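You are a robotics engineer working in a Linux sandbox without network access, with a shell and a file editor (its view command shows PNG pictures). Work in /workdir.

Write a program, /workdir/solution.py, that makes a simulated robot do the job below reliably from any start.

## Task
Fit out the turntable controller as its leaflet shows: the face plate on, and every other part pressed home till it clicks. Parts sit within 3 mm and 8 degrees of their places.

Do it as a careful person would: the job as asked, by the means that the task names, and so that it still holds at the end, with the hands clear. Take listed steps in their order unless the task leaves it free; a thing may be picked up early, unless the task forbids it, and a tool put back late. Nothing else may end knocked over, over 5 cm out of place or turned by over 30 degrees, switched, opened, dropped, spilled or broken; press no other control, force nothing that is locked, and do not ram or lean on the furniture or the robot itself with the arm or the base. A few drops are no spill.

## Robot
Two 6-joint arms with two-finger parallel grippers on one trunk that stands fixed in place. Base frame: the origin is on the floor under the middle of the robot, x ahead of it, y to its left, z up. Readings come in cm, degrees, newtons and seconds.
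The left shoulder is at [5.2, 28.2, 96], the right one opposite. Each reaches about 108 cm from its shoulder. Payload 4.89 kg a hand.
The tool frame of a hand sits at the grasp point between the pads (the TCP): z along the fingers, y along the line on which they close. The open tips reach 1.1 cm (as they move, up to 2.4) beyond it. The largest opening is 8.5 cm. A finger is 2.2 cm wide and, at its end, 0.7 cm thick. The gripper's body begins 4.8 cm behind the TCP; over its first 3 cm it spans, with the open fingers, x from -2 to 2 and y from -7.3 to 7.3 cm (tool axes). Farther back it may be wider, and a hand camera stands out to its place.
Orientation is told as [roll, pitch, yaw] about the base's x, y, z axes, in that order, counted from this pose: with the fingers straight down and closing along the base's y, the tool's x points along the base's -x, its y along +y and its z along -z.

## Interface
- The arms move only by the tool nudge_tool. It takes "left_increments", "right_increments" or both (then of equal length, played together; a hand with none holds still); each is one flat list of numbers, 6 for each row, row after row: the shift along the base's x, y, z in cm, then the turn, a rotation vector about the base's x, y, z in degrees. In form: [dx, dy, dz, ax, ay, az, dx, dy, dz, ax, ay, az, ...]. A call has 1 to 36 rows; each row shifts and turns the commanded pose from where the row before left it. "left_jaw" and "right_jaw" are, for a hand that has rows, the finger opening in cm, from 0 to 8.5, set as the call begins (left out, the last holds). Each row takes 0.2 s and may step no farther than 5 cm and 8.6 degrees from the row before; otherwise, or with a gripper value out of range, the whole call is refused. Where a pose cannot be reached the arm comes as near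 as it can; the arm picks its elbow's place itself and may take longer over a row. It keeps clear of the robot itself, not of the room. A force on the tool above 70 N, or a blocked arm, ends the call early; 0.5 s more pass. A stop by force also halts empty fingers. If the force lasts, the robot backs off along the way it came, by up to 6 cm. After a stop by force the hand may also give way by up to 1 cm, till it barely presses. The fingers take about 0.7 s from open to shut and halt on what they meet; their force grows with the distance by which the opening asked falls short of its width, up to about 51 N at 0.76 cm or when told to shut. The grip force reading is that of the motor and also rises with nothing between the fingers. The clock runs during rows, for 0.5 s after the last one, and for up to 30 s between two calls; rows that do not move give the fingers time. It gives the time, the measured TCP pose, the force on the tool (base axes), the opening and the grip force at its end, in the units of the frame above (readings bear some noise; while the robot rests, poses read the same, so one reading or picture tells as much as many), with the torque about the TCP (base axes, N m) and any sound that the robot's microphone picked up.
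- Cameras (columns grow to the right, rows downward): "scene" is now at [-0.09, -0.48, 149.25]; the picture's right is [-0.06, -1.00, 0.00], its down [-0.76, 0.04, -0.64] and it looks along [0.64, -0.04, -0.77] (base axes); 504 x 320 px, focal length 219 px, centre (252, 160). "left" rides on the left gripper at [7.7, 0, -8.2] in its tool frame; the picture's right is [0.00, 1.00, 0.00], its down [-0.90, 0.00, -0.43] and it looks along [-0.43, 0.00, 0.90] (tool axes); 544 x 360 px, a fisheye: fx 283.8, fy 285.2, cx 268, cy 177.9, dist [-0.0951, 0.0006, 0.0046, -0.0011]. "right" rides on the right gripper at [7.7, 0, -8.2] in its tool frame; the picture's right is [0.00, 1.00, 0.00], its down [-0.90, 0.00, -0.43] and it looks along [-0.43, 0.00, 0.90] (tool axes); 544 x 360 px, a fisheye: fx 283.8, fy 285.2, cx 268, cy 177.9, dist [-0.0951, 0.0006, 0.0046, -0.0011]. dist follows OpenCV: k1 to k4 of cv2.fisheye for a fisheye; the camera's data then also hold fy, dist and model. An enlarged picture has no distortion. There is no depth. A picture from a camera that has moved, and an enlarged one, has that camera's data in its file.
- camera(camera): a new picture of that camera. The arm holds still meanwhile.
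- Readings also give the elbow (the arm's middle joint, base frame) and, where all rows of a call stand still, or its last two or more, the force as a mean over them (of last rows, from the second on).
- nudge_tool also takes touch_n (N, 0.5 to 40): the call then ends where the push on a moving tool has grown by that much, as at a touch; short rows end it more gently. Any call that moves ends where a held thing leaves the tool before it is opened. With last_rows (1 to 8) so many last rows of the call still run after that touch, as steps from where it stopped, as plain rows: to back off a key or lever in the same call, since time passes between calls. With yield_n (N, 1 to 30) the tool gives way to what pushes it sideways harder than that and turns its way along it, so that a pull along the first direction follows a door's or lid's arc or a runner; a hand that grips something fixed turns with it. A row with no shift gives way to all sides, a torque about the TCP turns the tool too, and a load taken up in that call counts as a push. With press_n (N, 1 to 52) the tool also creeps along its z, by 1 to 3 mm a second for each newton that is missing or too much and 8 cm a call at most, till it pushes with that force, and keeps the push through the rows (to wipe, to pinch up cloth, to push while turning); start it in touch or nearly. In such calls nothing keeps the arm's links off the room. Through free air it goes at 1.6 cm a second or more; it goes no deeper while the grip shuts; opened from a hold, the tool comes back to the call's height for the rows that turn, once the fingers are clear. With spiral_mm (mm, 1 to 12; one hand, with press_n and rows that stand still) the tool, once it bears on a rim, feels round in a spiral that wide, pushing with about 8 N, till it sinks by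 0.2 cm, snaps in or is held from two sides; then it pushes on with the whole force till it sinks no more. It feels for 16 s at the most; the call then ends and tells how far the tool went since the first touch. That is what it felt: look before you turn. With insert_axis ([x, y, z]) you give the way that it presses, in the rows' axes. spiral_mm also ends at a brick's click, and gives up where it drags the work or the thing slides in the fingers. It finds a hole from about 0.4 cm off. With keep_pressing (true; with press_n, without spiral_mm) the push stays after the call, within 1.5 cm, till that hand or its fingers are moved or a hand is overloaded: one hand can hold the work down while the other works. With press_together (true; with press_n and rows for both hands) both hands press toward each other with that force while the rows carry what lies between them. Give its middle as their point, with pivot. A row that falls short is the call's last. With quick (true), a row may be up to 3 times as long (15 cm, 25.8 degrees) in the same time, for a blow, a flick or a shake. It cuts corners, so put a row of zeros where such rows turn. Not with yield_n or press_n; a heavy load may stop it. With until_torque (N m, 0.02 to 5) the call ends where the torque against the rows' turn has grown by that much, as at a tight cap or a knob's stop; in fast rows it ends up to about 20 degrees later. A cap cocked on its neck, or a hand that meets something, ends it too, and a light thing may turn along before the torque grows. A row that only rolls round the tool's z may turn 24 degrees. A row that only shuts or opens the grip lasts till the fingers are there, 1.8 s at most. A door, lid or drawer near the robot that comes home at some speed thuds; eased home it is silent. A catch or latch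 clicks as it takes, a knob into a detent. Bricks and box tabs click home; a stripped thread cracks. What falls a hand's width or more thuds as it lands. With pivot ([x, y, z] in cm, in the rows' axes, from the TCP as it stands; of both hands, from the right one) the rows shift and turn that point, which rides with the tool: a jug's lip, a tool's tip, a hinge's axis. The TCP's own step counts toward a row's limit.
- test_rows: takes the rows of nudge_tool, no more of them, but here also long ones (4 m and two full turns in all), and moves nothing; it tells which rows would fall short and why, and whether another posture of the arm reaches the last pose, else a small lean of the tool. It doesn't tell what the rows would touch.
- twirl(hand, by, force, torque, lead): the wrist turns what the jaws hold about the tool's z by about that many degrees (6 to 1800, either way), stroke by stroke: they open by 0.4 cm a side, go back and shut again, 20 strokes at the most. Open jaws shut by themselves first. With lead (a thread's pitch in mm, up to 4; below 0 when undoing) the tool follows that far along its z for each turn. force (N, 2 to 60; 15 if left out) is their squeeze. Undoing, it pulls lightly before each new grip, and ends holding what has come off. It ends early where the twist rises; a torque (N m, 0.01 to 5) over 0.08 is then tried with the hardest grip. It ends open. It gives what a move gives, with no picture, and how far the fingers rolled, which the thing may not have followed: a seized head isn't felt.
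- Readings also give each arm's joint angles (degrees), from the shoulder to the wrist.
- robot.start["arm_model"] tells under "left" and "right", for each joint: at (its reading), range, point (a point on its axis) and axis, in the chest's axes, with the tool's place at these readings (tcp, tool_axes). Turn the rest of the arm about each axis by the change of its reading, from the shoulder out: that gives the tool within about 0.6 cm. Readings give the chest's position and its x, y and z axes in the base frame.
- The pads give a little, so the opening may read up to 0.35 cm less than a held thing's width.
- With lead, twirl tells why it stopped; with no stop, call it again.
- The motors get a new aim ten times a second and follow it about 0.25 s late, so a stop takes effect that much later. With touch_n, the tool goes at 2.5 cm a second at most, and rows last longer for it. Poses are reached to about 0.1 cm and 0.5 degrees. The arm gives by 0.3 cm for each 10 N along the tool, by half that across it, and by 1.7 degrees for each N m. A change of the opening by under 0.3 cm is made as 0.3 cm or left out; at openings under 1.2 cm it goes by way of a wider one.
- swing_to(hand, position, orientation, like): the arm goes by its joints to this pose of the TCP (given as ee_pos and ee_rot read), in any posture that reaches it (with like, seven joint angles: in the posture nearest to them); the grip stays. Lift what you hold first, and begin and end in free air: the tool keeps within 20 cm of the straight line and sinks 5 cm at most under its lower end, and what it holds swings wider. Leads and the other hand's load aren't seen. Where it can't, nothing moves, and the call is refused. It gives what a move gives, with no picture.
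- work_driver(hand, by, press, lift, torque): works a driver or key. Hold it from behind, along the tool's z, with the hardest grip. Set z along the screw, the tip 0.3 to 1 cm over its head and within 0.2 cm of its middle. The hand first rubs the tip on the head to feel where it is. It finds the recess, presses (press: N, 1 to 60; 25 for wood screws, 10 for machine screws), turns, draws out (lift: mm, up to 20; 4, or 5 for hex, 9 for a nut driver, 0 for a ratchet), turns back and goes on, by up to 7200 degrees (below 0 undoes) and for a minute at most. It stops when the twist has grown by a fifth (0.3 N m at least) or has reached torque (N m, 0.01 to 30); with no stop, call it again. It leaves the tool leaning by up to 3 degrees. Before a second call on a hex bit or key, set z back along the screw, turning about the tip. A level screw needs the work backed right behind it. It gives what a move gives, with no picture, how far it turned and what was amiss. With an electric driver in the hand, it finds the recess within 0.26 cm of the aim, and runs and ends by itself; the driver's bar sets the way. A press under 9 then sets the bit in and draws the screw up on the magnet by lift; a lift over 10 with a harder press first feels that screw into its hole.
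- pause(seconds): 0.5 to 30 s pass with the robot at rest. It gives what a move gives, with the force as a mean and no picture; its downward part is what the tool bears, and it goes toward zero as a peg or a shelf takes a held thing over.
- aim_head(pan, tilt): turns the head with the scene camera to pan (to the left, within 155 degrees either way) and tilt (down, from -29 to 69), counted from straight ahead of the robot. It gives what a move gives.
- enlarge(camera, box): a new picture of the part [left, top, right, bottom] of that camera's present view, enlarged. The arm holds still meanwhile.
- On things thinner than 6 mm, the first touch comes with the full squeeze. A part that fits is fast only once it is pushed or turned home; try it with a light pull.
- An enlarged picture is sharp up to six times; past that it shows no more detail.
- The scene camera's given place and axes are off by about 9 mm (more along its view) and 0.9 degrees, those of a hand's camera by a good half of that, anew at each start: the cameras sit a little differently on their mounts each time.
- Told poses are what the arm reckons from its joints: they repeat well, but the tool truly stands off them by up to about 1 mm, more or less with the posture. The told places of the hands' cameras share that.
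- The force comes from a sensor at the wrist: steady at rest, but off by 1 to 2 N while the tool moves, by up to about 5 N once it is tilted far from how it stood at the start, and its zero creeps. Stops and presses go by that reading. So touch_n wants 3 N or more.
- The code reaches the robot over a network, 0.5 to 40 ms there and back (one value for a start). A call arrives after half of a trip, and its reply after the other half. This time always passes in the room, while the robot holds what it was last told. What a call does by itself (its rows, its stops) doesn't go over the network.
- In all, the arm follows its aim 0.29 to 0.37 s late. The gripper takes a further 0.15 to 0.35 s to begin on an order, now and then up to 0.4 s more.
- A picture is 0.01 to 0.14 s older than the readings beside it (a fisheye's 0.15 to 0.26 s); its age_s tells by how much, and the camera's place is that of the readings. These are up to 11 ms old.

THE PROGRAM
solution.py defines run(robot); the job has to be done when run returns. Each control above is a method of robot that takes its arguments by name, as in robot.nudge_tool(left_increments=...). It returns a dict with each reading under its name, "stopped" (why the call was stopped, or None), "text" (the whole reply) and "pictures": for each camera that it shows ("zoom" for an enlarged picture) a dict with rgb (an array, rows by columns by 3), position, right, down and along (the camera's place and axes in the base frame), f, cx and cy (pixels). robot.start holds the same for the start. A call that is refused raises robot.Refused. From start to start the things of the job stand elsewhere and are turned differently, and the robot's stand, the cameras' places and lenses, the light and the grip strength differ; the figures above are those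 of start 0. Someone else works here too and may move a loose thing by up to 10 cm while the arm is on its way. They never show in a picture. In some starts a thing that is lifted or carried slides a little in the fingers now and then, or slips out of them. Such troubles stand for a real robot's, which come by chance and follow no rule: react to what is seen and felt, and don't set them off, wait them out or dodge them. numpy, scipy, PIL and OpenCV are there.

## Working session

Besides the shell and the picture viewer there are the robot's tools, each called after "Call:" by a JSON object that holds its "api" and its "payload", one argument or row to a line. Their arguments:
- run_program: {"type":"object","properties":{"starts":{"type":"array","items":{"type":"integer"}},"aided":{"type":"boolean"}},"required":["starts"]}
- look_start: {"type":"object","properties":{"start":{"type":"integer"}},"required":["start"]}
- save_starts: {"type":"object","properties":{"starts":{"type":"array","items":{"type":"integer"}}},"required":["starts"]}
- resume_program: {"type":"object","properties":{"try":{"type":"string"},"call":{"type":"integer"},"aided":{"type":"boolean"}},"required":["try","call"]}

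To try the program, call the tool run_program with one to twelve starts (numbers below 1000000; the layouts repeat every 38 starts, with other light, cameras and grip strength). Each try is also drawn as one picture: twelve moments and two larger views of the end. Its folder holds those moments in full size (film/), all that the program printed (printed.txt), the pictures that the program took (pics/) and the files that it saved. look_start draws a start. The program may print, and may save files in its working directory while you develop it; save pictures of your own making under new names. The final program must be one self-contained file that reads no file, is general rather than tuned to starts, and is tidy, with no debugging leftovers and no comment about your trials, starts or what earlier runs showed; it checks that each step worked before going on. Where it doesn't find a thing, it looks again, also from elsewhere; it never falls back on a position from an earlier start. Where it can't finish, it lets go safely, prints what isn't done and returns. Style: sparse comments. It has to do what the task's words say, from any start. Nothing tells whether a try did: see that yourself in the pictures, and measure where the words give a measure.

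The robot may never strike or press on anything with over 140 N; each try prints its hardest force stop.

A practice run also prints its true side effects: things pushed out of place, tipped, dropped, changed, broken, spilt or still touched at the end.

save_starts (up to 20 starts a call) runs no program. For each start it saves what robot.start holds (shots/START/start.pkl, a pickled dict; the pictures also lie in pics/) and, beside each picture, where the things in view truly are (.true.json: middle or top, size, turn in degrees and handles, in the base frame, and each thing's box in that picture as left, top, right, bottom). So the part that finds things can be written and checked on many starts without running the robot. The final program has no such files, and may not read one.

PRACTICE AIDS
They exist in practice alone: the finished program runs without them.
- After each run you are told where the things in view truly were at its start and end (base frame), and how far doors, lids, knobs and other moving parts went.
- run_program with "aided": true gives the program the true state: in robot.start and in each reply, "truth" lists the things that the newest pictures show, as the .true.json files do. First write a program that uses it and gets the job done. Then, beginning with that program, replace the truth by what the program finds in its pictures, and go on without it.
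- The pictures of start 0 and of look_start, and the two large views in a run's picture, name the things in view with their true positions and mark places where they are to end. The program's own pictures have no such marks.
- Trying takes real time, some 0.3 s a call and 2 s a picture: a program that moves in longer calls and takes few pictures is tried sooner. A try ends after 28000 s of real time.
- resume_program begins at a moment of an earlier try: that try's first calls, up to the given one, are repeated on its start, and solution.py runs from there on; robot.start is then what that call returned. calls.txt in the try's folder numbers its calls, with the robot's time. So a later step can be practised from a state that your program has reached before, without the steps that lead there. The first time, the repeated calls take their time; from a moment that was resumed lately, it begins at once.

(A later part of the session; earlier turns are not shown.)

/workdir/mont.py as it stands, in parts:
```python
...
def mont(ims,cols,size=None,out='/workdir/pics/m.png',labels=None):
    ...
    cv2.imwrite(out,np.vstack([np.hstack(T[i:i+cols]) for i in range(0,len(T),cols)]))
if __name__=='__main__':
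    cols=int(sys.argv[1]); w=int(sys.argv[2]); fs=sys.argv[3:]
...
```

View /workdir/pics/m.png

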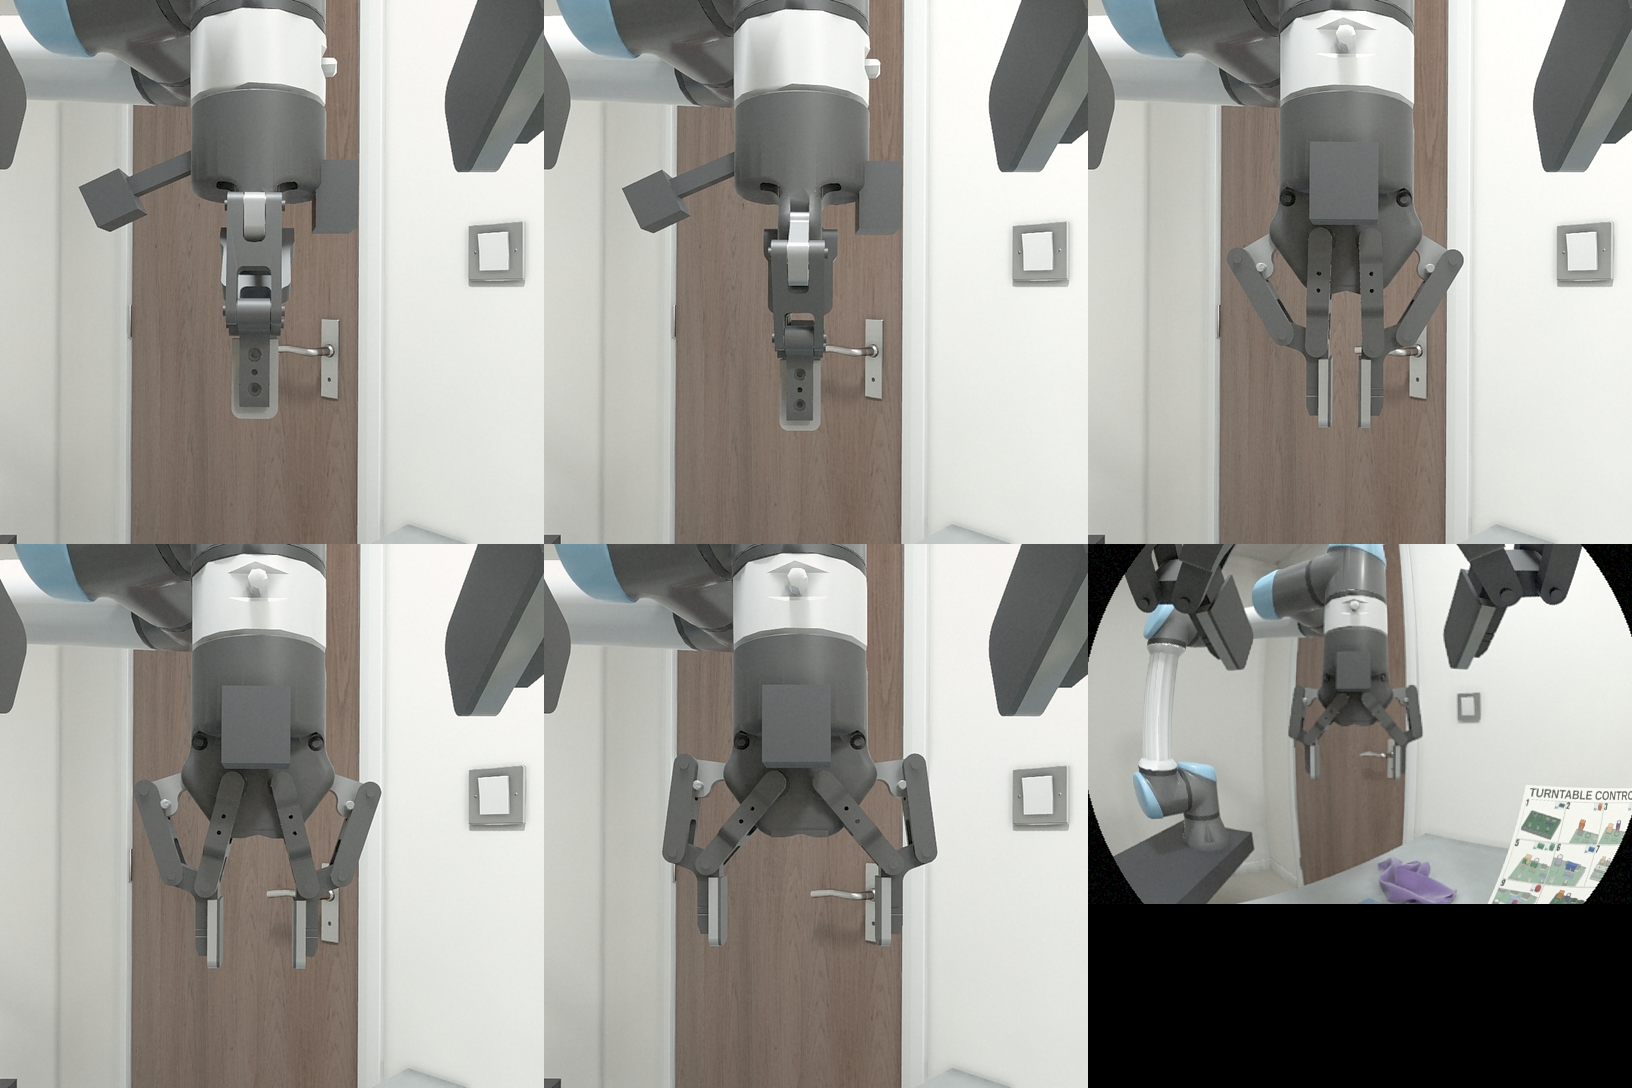

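```bash
cd /workdir
python3 - <<'E'
import pickle,numpy as np,cv2,mont
L=pickle.load(open('runs/007_start1/log.pkl','rb'))
f=[p['zoom']['rgb'][:,:,::-1] for t,p,r in L if t=='fingers']
c=[p['zoom']['rgb'][:,:,::-1] for t,p,r in L if t=='chassis']
print(len(c))
ims=[f[0],f[3],f[4],c[3],c[4],c[5]]
mont.mont(ims,3)
E
```

```text
40
```

View /workdir/pics/m.png

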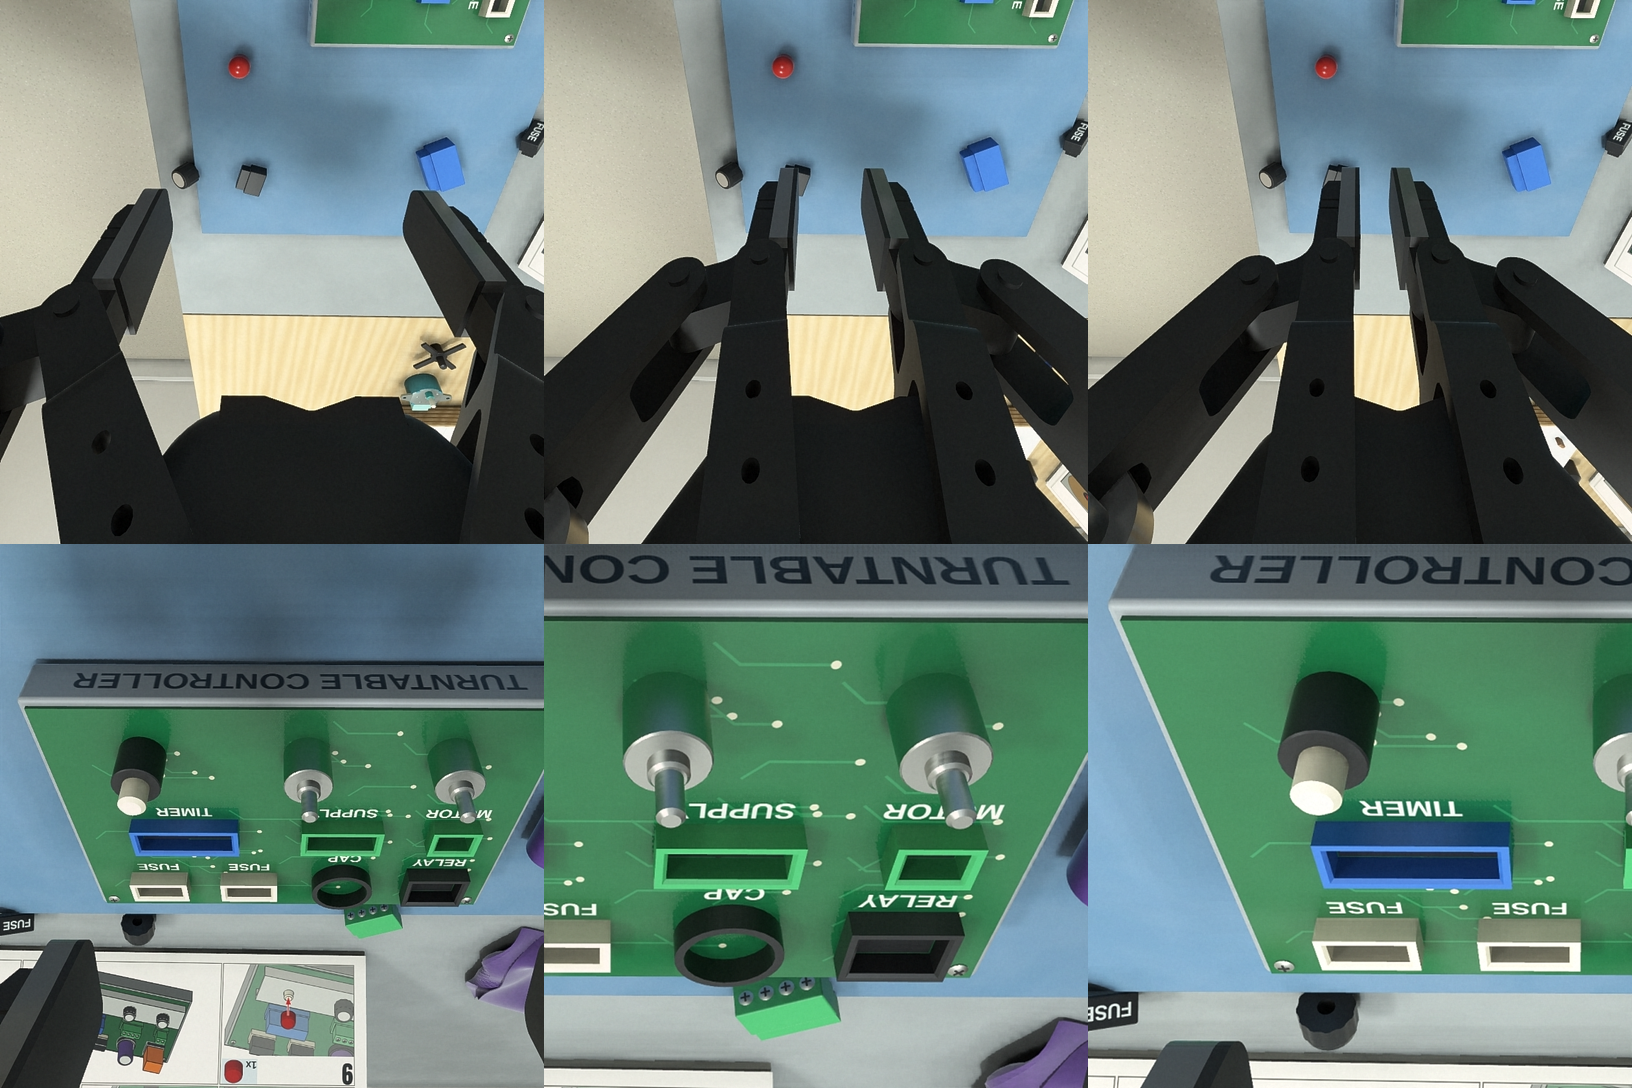

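```bash
mkdir -p /workdir/src; cd /workdir; cat > src/a_head.py <<'E'
"""Fits out the turntable controller: finds each part, stands it up, and presses it home."""
import cv2
import numpy as np
from scipy.spatial.transform import Rotation

X, Y, Z = np.eye(3)


# ---------------------------------------------------------------- poses

def unit(v):
    v = np.asarray(v, float)
    return v / np.maximum(np.linalg.norm(v, axis=-1, keepdims=True), 1e-12)


def turn(axis, degrees):
    return cv2.Rodrigues(unit(axis) * np.radians(degrees))[0]


def pose(R=None, p=(0, 0, 0)):
    T = np.eye(4)
    T[:3, :3] = np.eye(3) if R is None else R
    T[:3, 3] = p
    return T


def inverse(T):
    return pose(T[:3, :3].T, -T[:3, :3].T @ T[:3, 3])


def carry(T, points):
    return np.asarray(points, float) @ T[:3, :3].T + T[:3, 3]


def shifted(T, by):
    return pose(T[:3, :3], T[:3, 3] + by)


def turn_between(A, B):
    """Rotation vector, in degrees about the base's axes, from pose A to pose B."""
    return Rotation.from_matrix(B[:3, :3] @ A[:3, :3].T).as_rotvec(degrees=True)


def angle(a, b):
    return np.degrees(np.arccos(np.clip(unit(a) @ unit(b), -1, 1)))


def swing(a, b):
    """The least rotation that takes direction a to direction b."""
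    axis = np.cross(a, b)
    if np.linalg.norm(axis) < 1e-9:
        axis = np.cross(a, X if abs(unit(a)[0]) < 0.9 else Y)
    return turn(axis, angle(a, b))


def heading(T):
    return np.degrees(np.arctan2(T[1, 0], T[0, 0]))


def spaced(a, b, step):
    n = max(1, int(round(abs(b - a) / step)))
    return a + (b - a) * (np.arange(n) + 0.5) / n

E
cat > src/b_shape.py <<'E'

# ---------------------------------------------------------------- shapes

class Shape:
    """Edge samples to match in pictures, and convex solids that hide what lies behind them.

    A sample holds a point, its tangent, the normals of its two faces, the edge's rounding,
    and whether it also shows as a crease when both faces are in view.
    """

    def __init__(self, step=0.2):
        self.step = step
        self.rows = np.zeros((0, 14))
        self.solids = []
        self.corners = []

    def add(self, points, tangent, a, b, rounding=0.0, crease=True):
        n = len(points)
        columns = [np.broadcast_to(v, (n, 3)) for v in (points, tangent, a, b)]
        self.rows = np.vstack([self.rows, np.hstack(columns + [np.tile([rounding, crease], (n, 1))])])
        return self

    def line(self, p, q, a, b=None, rounding=0.0, crease=True):
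        p, q = np.array(p, float), np.array(q, float)
        length = np.linalg.norm(q - p)
        points = p + np.outer(spaced(0, length, self.step), unit(q - p))
        return self.add(points, unit(q - p), a, a if b is None else b, rounding, crease)

    def frame(self, middle, size, a, b=None, rounding=0.0):
        """A level rectangle; its face normals are given as (outward, upward)."""
        b = a if b is None else b
        for out, along in ((X, Y), (-X, Y), (Y, X), (-Y, X)):
            mid = np.array(middle) + out * (np.abs(out[:2]) @ size / 2 - rounding)
            half = along * (along[:2] @ size / 2 - rounding)
            self.line(mid - half, mid + half, unit(a[0] * out + a[1] * Z), unit(b[0] * out + b[1] * Z), rounding)
        return self

    def ring(self, middle, radius, a, b=None, rounding=0.0, crease=True):
        """A level circle; its face normals are given as (outward, upward)."""
        b = a if b is None else b
        t = spaced(0, 2 * np.pi, min(0.4, self.step / radius))
        out = np.stack([np.cos(t), np.sin(t), 0 * t], 1)
        return self.add(np.array(middle) + (radius - rounding) * out, np.cross(Z, out),
                        unit(a[0] * out + a[1] * Z), unit(b[0] * out + b[1] * Z), rounding, crease)

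    def block(self, xy, size, low, high, rounding=0.0, under=True):
        x, y = xy
        self.frame((x, y, high - rounding), size, (1, 0), (0, 1), rounding)
        if under:
            self.frame((x, y, low + rounding), size, (1, 0), (0, -1), rounding)
        for i in (-1, 1):
            for j in (-1, 1):
                c = (x + i * (size[0] / 2 - rounding), y + j * (size[1] / 2 - rounding))
                self.line((*c, low + rounding), (*c, high - rounding), i * X, j * Y, rounding)
        return self.solid_box((x, y, (low + high) / 2), (*size, high - low), rounding / 2)

    def rod(self, xy, radius, low, high, rounding=0.0):
        """The two side outlines of an upright cylinder."""
        axis = np.array([(*xy, z) for z in spaced(low + rounding, high - rounding, self.step)])
        for side in (Z, -Z):
            self.add(axis, side, 0 * Z, 0 * Z, radius)
        t = np.arange(16) * np.pi / 8
        out = np.stack([np.cos(t), np.sin(t), 0 * t], 1)
        reach = out[:, :2] @ xy + 0.97 * radius - rounding / 2 - 0.02
        caps = [[0, 0, 1, high - rounding / 2 - 0.02], [0, 0, -1, -low - rounding / 2 - 0.02]]
        self.solids.append(np.vstack([np.column_stack([out, reach]), caps]))
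        self.corners.append(np.vstack([radius * out + (*xy, z) for z in (low, high)]))
        return self

    def solid_box(self, middle, size, shrink=0.0):
        normals = np.vstack([np.eye(3), -np.eye(3)])
        half = np.array(size) / 2
        self.solids.append(np.column_stack([normals, normals @ middle + np.tile(half, 2) - shrink - 0.02]))
        self.corners.append(middle + half * np.array([(i, j, k) for i in (-1, 1) for j in (-1, 1) for k in (-1, 1)]))
        return self

    def placed(self, T):
        """The solids as they stand at pose T."""
        return [np.column_stack([s[:, :3] @ T[:3, :3].T, s[:, 3] + s[:, :3] @ T[:3, :3].T @ T[:3, 3]])
                for s in self.solids]

    def outline(self, eye):
        """The edges that face an eye at this point: rows, points, tangents, and which are contours."""
        P, T, A, B = (self.rows[:, i:i + 3] for i in (0, 3, 6, 9))
        rounding, crease = self.rows[:, 12], self.rows[:, 13] > 0
        ray = unit(P - eye)
        a, b = -(A * ray).sum(1), -(B * ray).sum(1)
        round_side = ~A.any(1)
        contour = ((a > 0) != (b > 0)) | round_side
        across = unit(np.cross(T, ray))
        across[(across * (A + B)).sum(1) < 0] *= -1
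        points = P + rounding[:, None] * np.where(contour[:, None], across, unit(A + B))
        keep = (contour | (crease & (np.minimum(a, b) > 0.05))) & (np.abs((T * ray).sum(1)) < 0.95)
        rows = np.flatnonzero(keep)
        rows = rows[~hidden(points[rows], eye, self.solids)]
        return rows, points[rows], across[rows], contour[rows]


def hidden(points, eye, solids):
    """Which points have one of the solids between them and the eye."""
    out = np.zeros(len(points), bool)
    ray = eye - points
    for s in solids:
        slope = ray @ s[:, :3].T
        slope[np.abs(slope) < 1e-9] = 1e-9
        t = (s[:, 3] - points @ s[:, :3].T) / slope
        enter = np.where(slope < 0, t, 0).max(1)
        leave = np.where(slope > 0, t, 1).min(1)
        out |= np.maximum(enter, 0) < np.minimum(leave, 1)
    return out

E
cat > src/c_view.py <<'E'

# ---------------------------------------------------------------- matching shapes to pictures

def told_camera(picture):
    axes = np.column_stack([picture["right"], picture["down"], picture["along"]])
    return pose(Rotation.from_matrix(axes).as_matrix(), picture["position"])


class View:
    """An undistorted picture, where it was taken from, and the solids that block it."""

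    def __init__(self, picture, correction=np.eye(4), blockers=()):
        self.rgb = np.ascontiguousarray(picture["rgb"])
        self.soft = cv2.GaussianBlur(self.rgb.astype(np.float32), (0, 0), 0.9)
        self.f = picture["f"]
        self.centre = np.array([picture["cx"], picture["cy"]]) - 0.5
        self.size = np.array(self.rgb.shape[1::-1])
        self.T = told_camera(picture) @ correction
        self.blockers = list(blockers)

    @property
    def eye(self):
        return self.T[:3, 3]

    def local(self, points):
        return (np.asarray(points, float) - self.eye) @ self.T[:3, :3]

    def project(self, points):
        q = self.local(points)
        return self.centre + self.f * q[..., :2] / np.maximum(q[..., 2:], 1e-3)

    def rays(self, pixels):
        q = (np.asarray(pixels, float) - self.centre) / self.f
        return unit(np.concatenate([q, np.ones_like(q[..., :1])], -1) @ self.T[:3, :3].T)

    def on_level(self, pixels, z):
        d = self.rays(pixels)
        return self.eye + d * (z - self.eye[2]) / np.minimum(d[..., 2:], -1e-3)

    def shows(self, pixels, border=3):
        return ((pixels > border) & (pixels < self.size - 1 - border)).all(-1)

    def scale(self, point):
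        return self.f / max(self.local(point)[2], 1.0)

    def sample(self, pixels, image=None):
        px = np.asarray(pixels, np.float32)
        return cv2.remap(self.soft if image is None else image, px[..., 0], px[..., 1],
                         cv2.INTER_LINEAR, borderMode=cv2.BORDER_REPLICATE)


class Edges:
    """A shape's visible edges in one view, with the picture's contrast across each."""

    def __init__(self, shape, T, view, reach, judge=None):
        rows, points, across, contour = shape.outline(carry(inverse(T), view.eye))
        world = carry(T, points)
        pixels = view.project(world)
        keep = view.shows(pixels) & ~hidden(world, view.eye, view.blockers)
        self.view, self.rows, self.points = view, rows[keep], points[keep]
        self.contour, self.pixels = contour[keep], pixels[keep]
        if not keep.any():
            return
        ray = unit(world[keep] - view.eye)
        out = across[keep] @ T[:3, :3].T
        along = view.project(world[keep] + 0.01 * np.cross(ray, out)) - self.pixels
        self.normal = unit(along[:, ::-1] * [1, -1])
        self.normal[((view.project(world[keep] + 0.01 * out) - self.pixels) * self.normal).sum(1) < 0] *= -1
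        stride = max(1.0, reach / 14)
        steps = np.arange(-int(reach / stride) - 2, int(reach / stride) + 3) * stride
        line = self.pixels[:, None] + steps[None, :, None] * self.normal[:, None]
        side = 2.0 * self.normal[:, None, ::-1] * [1, -1]
        colour = (view.sample(line - side) + view.sample(line) + view.sample(line + side)) / 3
        change = np.linalg.norm(colour[:, 2:] - colour[:, :-2], axis=2)
        change /= np.sqrt(colour[:, 1:-1].mean(2) / 128 + 0.1)
        low, mid, high = change[:, :-2], change[:, 1:-1], change[:, 2:]
        peak = (mid > low) & (mid >= high) & view.shows(line[:, 2:-2], 1)
        self.offset = steps[2:-2] + stride * 0.5 * (low - high) / np.minimum(low - 2 * mid + high, -1e-6) * peak
        self.strength = peak * mid ** 2 / (mid ** 2 + 14.0 ** 2)
        if judge:
            self.strength *= judge(self, colour)

    def pull(self, pixels, sigma):
        """For edges now at these pixels: the way to the likeliest match, and how sure it is."""
        gap = self.offset - ((pixels - self.pixels) * self.normal).sum(1)[:, None]
        weight = self.strength * np.exp(-0.5 * (gap / sigma) ** 2)
        total = weight.sum(1)
        return (weight * gap).sum(1) / (total + 1e-9), total / (total + 0.25), weight.max(1)


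def match(shape, T, views, sigmas, give=(2.0, 20.0), anchor=None, judge=None):
    """Moves pose T till the shape's edges lie on the pictures' edges.

    sigmas: the search widths in cm, round by round. give: how far the pose may stray from the
    anchor, in cm and degrees (one value each, or one for each of the base's axes).
    Returns the pose and the share of its edges that the pictures bear out.
    """
    anchor = T if anchor is None else anchor
    stiffness = 1 / np.concatenate([np.broadcast_to(give[0], 3), np.radians(np.broadcast_to(give[1], 3))]) ** 2
    support = []
    for sigma in sigmas:
        widths = [max(sigma * v.scale(T[:3, 3]), 0.9) for v in views]
        found = [(Edges(shape, T, v, 2.5 * w + 1, judge), w) for v, w in zip(views, widths)]
        for _ in range(3):
            stray = np.concatenate([anchor[:3, 3] - T[:3, 3], np.radians(turn_between(T, anchor))])
            H, g, support = np.diag(stiffness), stiffness * stray, []
            for edges, width in found:
                if not len(edges.rows):
                    continue
                view, world = edges.view, carry(T, edges.points)
                gap, sure, best = edges.pull(view.project(world), width)
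                q = view.local(world)
                slope = np.column_stack([edges.normal, -(edges.normal * q[:, :2]).sum(1) / q[:, 2]])
                slope = (slope * view.f / q[:, 2:]) @ view.T[:3, :3].T
                J = np.hstack([slope, np.cross(world - T[:3, 3], slope)])
                w = sure / (2 * width) ** 2
                H, g = H + (J.T * w) @ J, g + J.T @ (w * gap)
                support.append(best)
            d = np.linalg.solve(H, g)
            T = pose(cv2.Rodrigues(d[3:])[0] @ T[:3, :3], T[:3, 3] + d[:3])
    return T, float(np.concatenate(support).mean()) if support else 0.0

E
cat > build.py <<'E'
import glob,sys
src='\n'.join(open(f).read().rstrip('\n')+'\n' for f in sorted(glob.glob('/workdir/src/?_*.py')))
open('/workdir/core.py','w').write(src)
if len(sys.argv)>1:
    extra=''.join('\n\n'+open(f).read() for f in sys.argv[1:] if f!='final')
    open('/workdir/solution.py','w').write(src+extra)
E
cat > dev.py <<'E'
from core import *
import pickle,json,mont
from scipy.optimize import least_squares
np.set_printoptions(precision=3,suppress=True,linewidth=170)
def draw(view,items,up=1):
    im=view.rgb[:,:,::-1].copy()
    if up!=1: im=cv2.resize(im,None,fx=up,fy=up,interpolation=cv2.INTER_CUBIC)
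    for it in items:
        sh,T=it[:2]; col=it[2] if len(it)>2 else (0,0,255)
        e=Edges(sh,T,view,2)
        for p in e.pixels: cv2.circle(im,tuple(np.round(((p+.5)*up-.5)*8).astype(int)),8,col,-1,cv2.LINE_AA,3)
    return im
def v6(x): return pose(Rotation.from_rotvec(x[3:6],degrees=True).as_matrix(),x[:3])
def to6(T): return np.concatenate([T[:3,3],Rotation.from_matrix(T[:3,:3]).as_rotvec(degrees=True)])
def loadpic(path):
    d=json.load(open(path[:-4]+'.json')); d={k:(np.array(v) if isinstance(v,list) else v) for k,v in d.items()}; d['rgb']=cv2.imread(path)[:,:,::-1]; return d
E
python3 build.py; cat > t1.py <<'E'
from dev import *
L=pickle.load(open('runs/007_start1/log.pkl','rb'))
C=[p['zoom'] for t,p,r in L if t=='chassis'][:20]
# mount from matched image features (bundle on the right hand's wide views)
sift=cv2.SIFT_create(); V=[View(c) for c in C]
K=[sift.detectAndCompute(cv2.cvtColor(v.rgb,cv2.COLOR_RGB2GRAY),None) for v in V]
T0=pose(turn(Z,-45),(65.1,0,74.9))
M=[]
for i in range(len(V)):
  for j in range(i+1,len(V)):
    if np.linalg.norm(V[i].eye-V[j].eye)<1: continue
    for a,b in cv2.BFMatcher().knnMatch(K[i][1],K[j][1],k=2):
        if a.distance<.7*b.distance:
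            p,q=np.array(K[i][0][a.queryIdx].pt),np.array(K[j][0][a.trainIdx].pt)
            P,Q=V[i].on_level(p,77.3),V[j].on_level(q,77.3); l=carry(inverse(T0),P)
            if np.linalg.norm(P-Q)<3 and abs(l[0])<10 and abs(l[1])<7: M.append((i,j,*p,*q))
M=np.array(M); print(len(M))
TC=[told_camera(c) for c in C]
def res(x):
    for v,t in zip(V,TC): v.T=t@v6(x)
    P=np.zeros((len(M),3));Q=P.copy()
    for i,v in enumerate(V):
        a=M[:,0]==i;P[a]=v.on_level(M[a,2:4],x[6]); a=M[:,1]==i;Q[a]=v.on_level(M[a,4:6],x[6])
    return np.r_[(P-Q)[:,:2].ravel(),x[:6]*.02]
x=np.r_[np.zeros(6),77.3]
for fs in(1,.3,.1,.05): x=least_squares(res,x,loss='cauchy',f_scale=fs).x
print(x,np.median(np.abs(res(x))))
g=np.stack(np.meshgrid(np.arange(-11.5,11.5,.02),np.arange(8,-8,-.02)),-1)
def rect(v,z): return v.sample(v.project(carry(T0,np.dstack([g,np.full(g.shape[:2],z)]))),v.rgb)
im=np.median([rect(V[i],x[6]-74.9) for i in range(20) if V[i].f<1000],0).astype(np.uint8)[:,:,::-1].copy()
for a in range(-11,12): cv2.putText(im,str(a),(int((a+11.5)*50)-4,14),0,.4,(0,255,255)); im[16:24,int((a+11.5)*50)]=255
for a in range(-7,8): cv2.putText(im,str(a),(2,int((8-a)*50)+4),0,.4,(0,255,255)); im[int((8-a)*50),18:26]=255
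cv2.imwrite('pics/m.png',im)
E
python3 t1.py
```

```text
4148
[-0.178  0.011 26.953 50.297 35.741 26.438 77.228] 0.034123498405727606
```

View /workdir/pics/m.png

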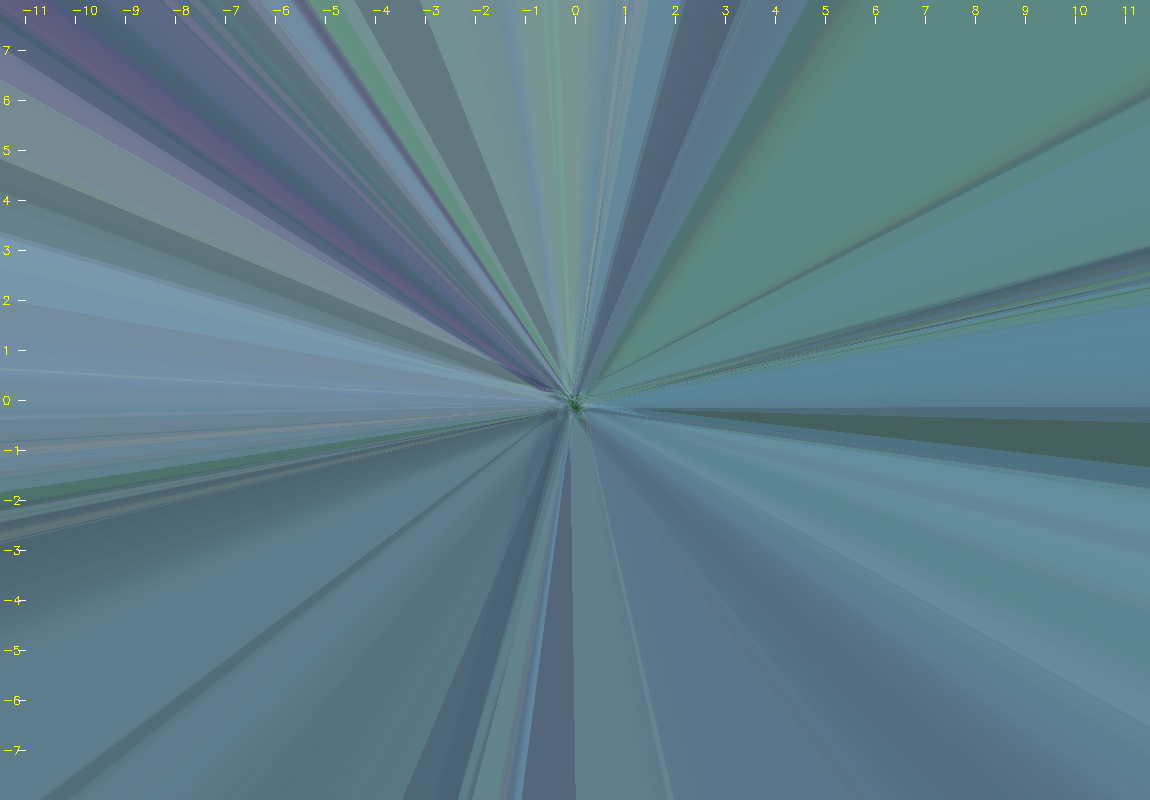

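```bash
cd /workdir; python3 - <<'E'
s=open('t1.py').read()
s=s.replace("return np.r_[(P-Q)[:,:2].ravel(),x[:6]*.02]","return np.r_[((P-Q)[:,:2]*27/(27-x[2])).ravel(),np.tile(x[:6]*.02,20)]")
open('t1.py','w').write(s)
E
python3 t1.py
```

```text
4148
[-0.713 -0.278  2.41  -0.598 -0.176 -1.389 77.924] 0.05656256586861149
```

View /workdir/pics/m.png

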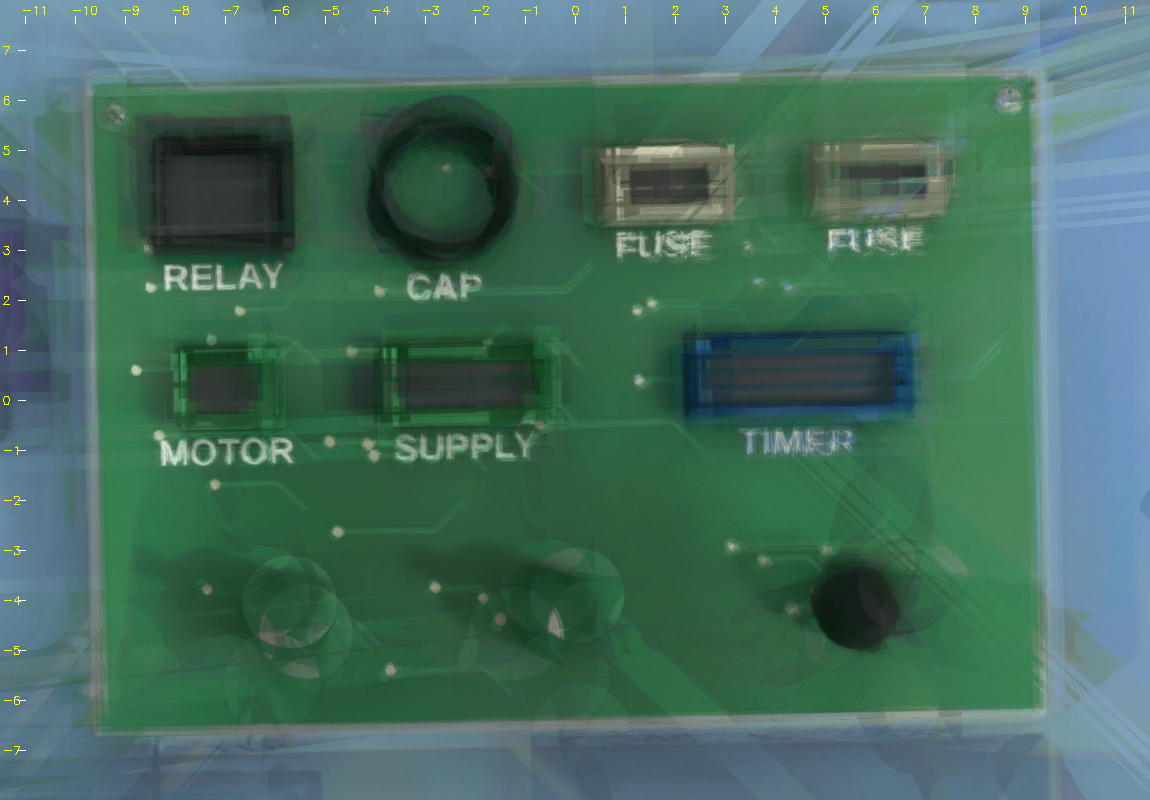

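```bash
cd /workdir; cat > t2.py <<'E'
from dev import *
import sys
L=pickle.load(open('runs/007_start1/log.pkl','rb'))
C=[p['zoom'] for t,p,r in L if t=='chassis']
G=dict(W=14.4,H=2.2,pw=20.6,pd=14.0,pz=2.3,sz=3.2,rz=3.2,y1=4.8,y2=.5,y3=-4.7,
 x0=-7.45,a0=3.1,b0=2.5,x1=2.3,a1=2.9,b1=1.5,x2=7.0,x3=-7.5,a3=2.1,b3=1.6,x4=-2.2,a4=3.6,x5=5.15,a5=5.0,b5=1.8,
 xc=-2.6,rc=1.55,ri=1.3,cz=3.1,wall=.2,p0=-6.3,p1=0,p2=6.2,pr=.95,ph=4.2,lr=.95,lh=4.2,sh=6.15,sr=.2,lt=5.4,ltr=.4)
def chassis(g):
    class g_: pass
    g_.__dict__ 
    g=type('g',(),g)
    s=Shape(1.0)
    def rect(x,y,z,a,b,A,B,n=6,r=0):
        for out,al in((X,Y),(-X,Y),(Y,X),(-Y,X)):
            mid=np.array([x,y,z])+out*(abs(out[:2])@[a,b]/2-r); h=al*(al[:2]@[a,b]/2)
            s.add(mid+np.outer(np.linspace(-.8,.8,n),h),al,unit(A[0]*out+A[1]*Z),unit(B[0]*out+B[1]*Z),r)
    def ring(x,y,z,r,A,B):
        t=np.arange(20)*np.pi/10; out=np.stack([np.cos(t),np.sin(t),0*t],1)
        s.add(np.array([x,y,z])+r*out,np.cross(Z,out),unit(A[0]*out+A[1]*Z),unit(B[0]*out+B[1]*Z))
    rect(0,0,g.H-.15,21,g.W,(1,0),(0,1),24,.15); s.rows[:,13]=0
    rect(0,0,.15,21,g.W,(1,0),(0,-1),24,.15)
    rect(0,0,g.pz,g.pw,g.pd,(1,0),(0,1),24); s.solid_box((0,0,1),(20.7,14.1,2))
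    for x,y,a,b,z in((g.x0,g.y1,g.a0,g.b0,g.rz),(g.x1,g.y1,g.a1,g.b1,g.sz),(g.x2,g.y1,g.a1,g.b1,g.sz),(g.x3,g.y2,g.a3,g.b3,g.sz),(g.x4,g.y2,g.a4,g.b3,g.sz),(g.x5,g.y2,g.a5,g.b5,g.sz)):
        rect(x,y,z,a,b,(1,0),(0,1)); 
        if y==g.y1 and x>0 or x>4: rect(x,y,g.pz,a,b,(1,0),(1,0))
        s.solid_box((x,y,(z+2)/2),(a,b,z-2),.03)
    ring(g.xc,g.y1,g.cz,g.rc,(1,0),(0,1)); ring(g.xc,g.y1,g.cz,g.ri,(-1,0),(0,1))
    for x in(g.p0,g.p1):
        ring(x,g.y3,g.ph,g.pr,(1,0),(0,1)); ring(x,g.y3,g.sh,g.sr,(0,1),(0,1))
        s.solid_box((x,g.y3,3),(1.3,1.3,2.3)); s.solid_box((x,g.y3,5),(.5,.5,2))
    ring(g.p2,g.y3,g.lh,g.lr,(1,0),(0,1)); ring(g.p2,g.y3,g.lt,g.ltr,(0,1),(0,1));s.solid_box((g.p2,g.y3,3),(1.3,1.3,2.3)); s.solid_box((g.p2,g.y3,4.5),(.7,.7,1.5))
    return s
if __name__=='__main__':
  T0=pose(turn(Z,-45),(65.1,0,74.9))
  V=[View(c,v6(np.array([-.71,-.28,0,-.6,-.18,0])) if i<25 else np.eye(4)) for i,c in enumerate(C)]
  Ts=[T0]*len(V); keys=list(G)
  for it,sig in enumerate((.25,.2,.15,.1,.07,.05,.04,.03,.03)):
    sh=chassis(G); sup=[]
    for i,v in enumerate(V):
        if it==0:
            c=[match(sh,shifted(T0,(a,b,0)),[v],(.5,.3,.2,.1),give=(1,1)) for a in(-.7,0,.7) for b in(-.7,0,.7)]
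            Ts[i],s=max(c,key=lambda t:t[1])
        else: Ts[i],s=match(sh,Ts[i],[v],(sig,sig),give=(1,1),anchor=T0)
        sup.append(s)
    D=[(chassis({**G,k:G[k]+.01}).rows[:,:3]-sh.rows[:,:3])/.01 for k in keys]; D=np.stack(D,-1)
    H=np.eye(len(keys))*1; g=np.zeros(len(keys))
    for v,T,s in zip(V,Ts,sup):
        if s<.8*np.median(sup): continue
        w=max(sig*v.scale(T[:3,3]),.9); e=Edges(sh,T,v,2.5*w+1); gap,sure,_=e.pull(e.pixels,w)
        W=carry(T,e.points); q=v.local(W)
        sl=np.column_stack([e.normal,-(e.normal*q[:,:2]).sum(1)/q[:,2]])*v.f/q[:,2:]@v.T[:3,:3].T
        A=np.einsum('ni,nik->nk',sl@T[:3,:3],D[e.rows]); B=np.hstack([sl,np.cross(W-T[:3,3],sl)])
        a=A*sure[:,None]**.5;b=B*sure[:,None]**.5;r=gap*sure**.5
        Pm=b@np.linalg.solve(b.T@b+np.diag([1,1,1,3e3,3e3,3e3]),b.T); a2=a-Pm@a
        H+=a.T@a2; g+=a2.T@r
    H[keys.index('H'),keys.index('H')]+=1e3
    d=np.linalg.solve(H,g)
    for k,x in zip(keys,d): G[k]+=x
    print(it,np.round(np.percentile(sup,[10,50,90]),2))
  print({k:round(float(x),3) for k,x in G.items()})
  pickle.dump((G,Ts,[v.T for v in V]),open('g.pkl','wb'))
  sh=chassis(G); mont.mont([draw(V[i],[(sh,Ts[i])],1.5) for i in(4,5,7,26)],2)
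E
python3 t2.py
```

```text
0 [0.64 0.69 0.74]
1 [0.83 0.85 0.9 ]
2 [0.77 0.82 0.87]
3 [0.73 0.78 0.84]
4 [0.69 0.75 0.83]
5 [0.64 0.73 0.82]
6 [0.65 0.74 0.82]
7 [0.65 0.75 0.81]
8 [0.65 0.77 0.83]
{'W': 14.152, 'H': 2.933, 'pw': 20.911, 'pd': 14.057, 'pz': 2.909, 'sz': 3.724, 'rz': 3.716, 'y1': 4.685, 'y2': 0.415, 'y3': -4.673, 'x0': -7.578, 'a0': 2.924, 'b0': 2.492, 'x1': 2.309, 'a1': 2.955, 'b1': 1.569, 'x2': 6.982, 'x3': -7.591, 'a3': 2.019, 'b3': 1.734, 'x4': -2.29, 'a4': 3.584, 'x5': 5.149, 'a5': 4.981, 'b5': 1.831, 'xc': -2.745, 'rc': 1.443, 'ri': 1.437, 'cz': 3.693, 'wall': 0.2, 'p0': -6.246, 'p1': -0.344, 'p2': 6.371, 'pr': 0.954, 'ph': 4.704, 'lr': 0.954, 'lh': 4.706, 'sh': 6.335, 'sr': 0.204, 'lt': 5.709, 'ltr': 0.537}
```

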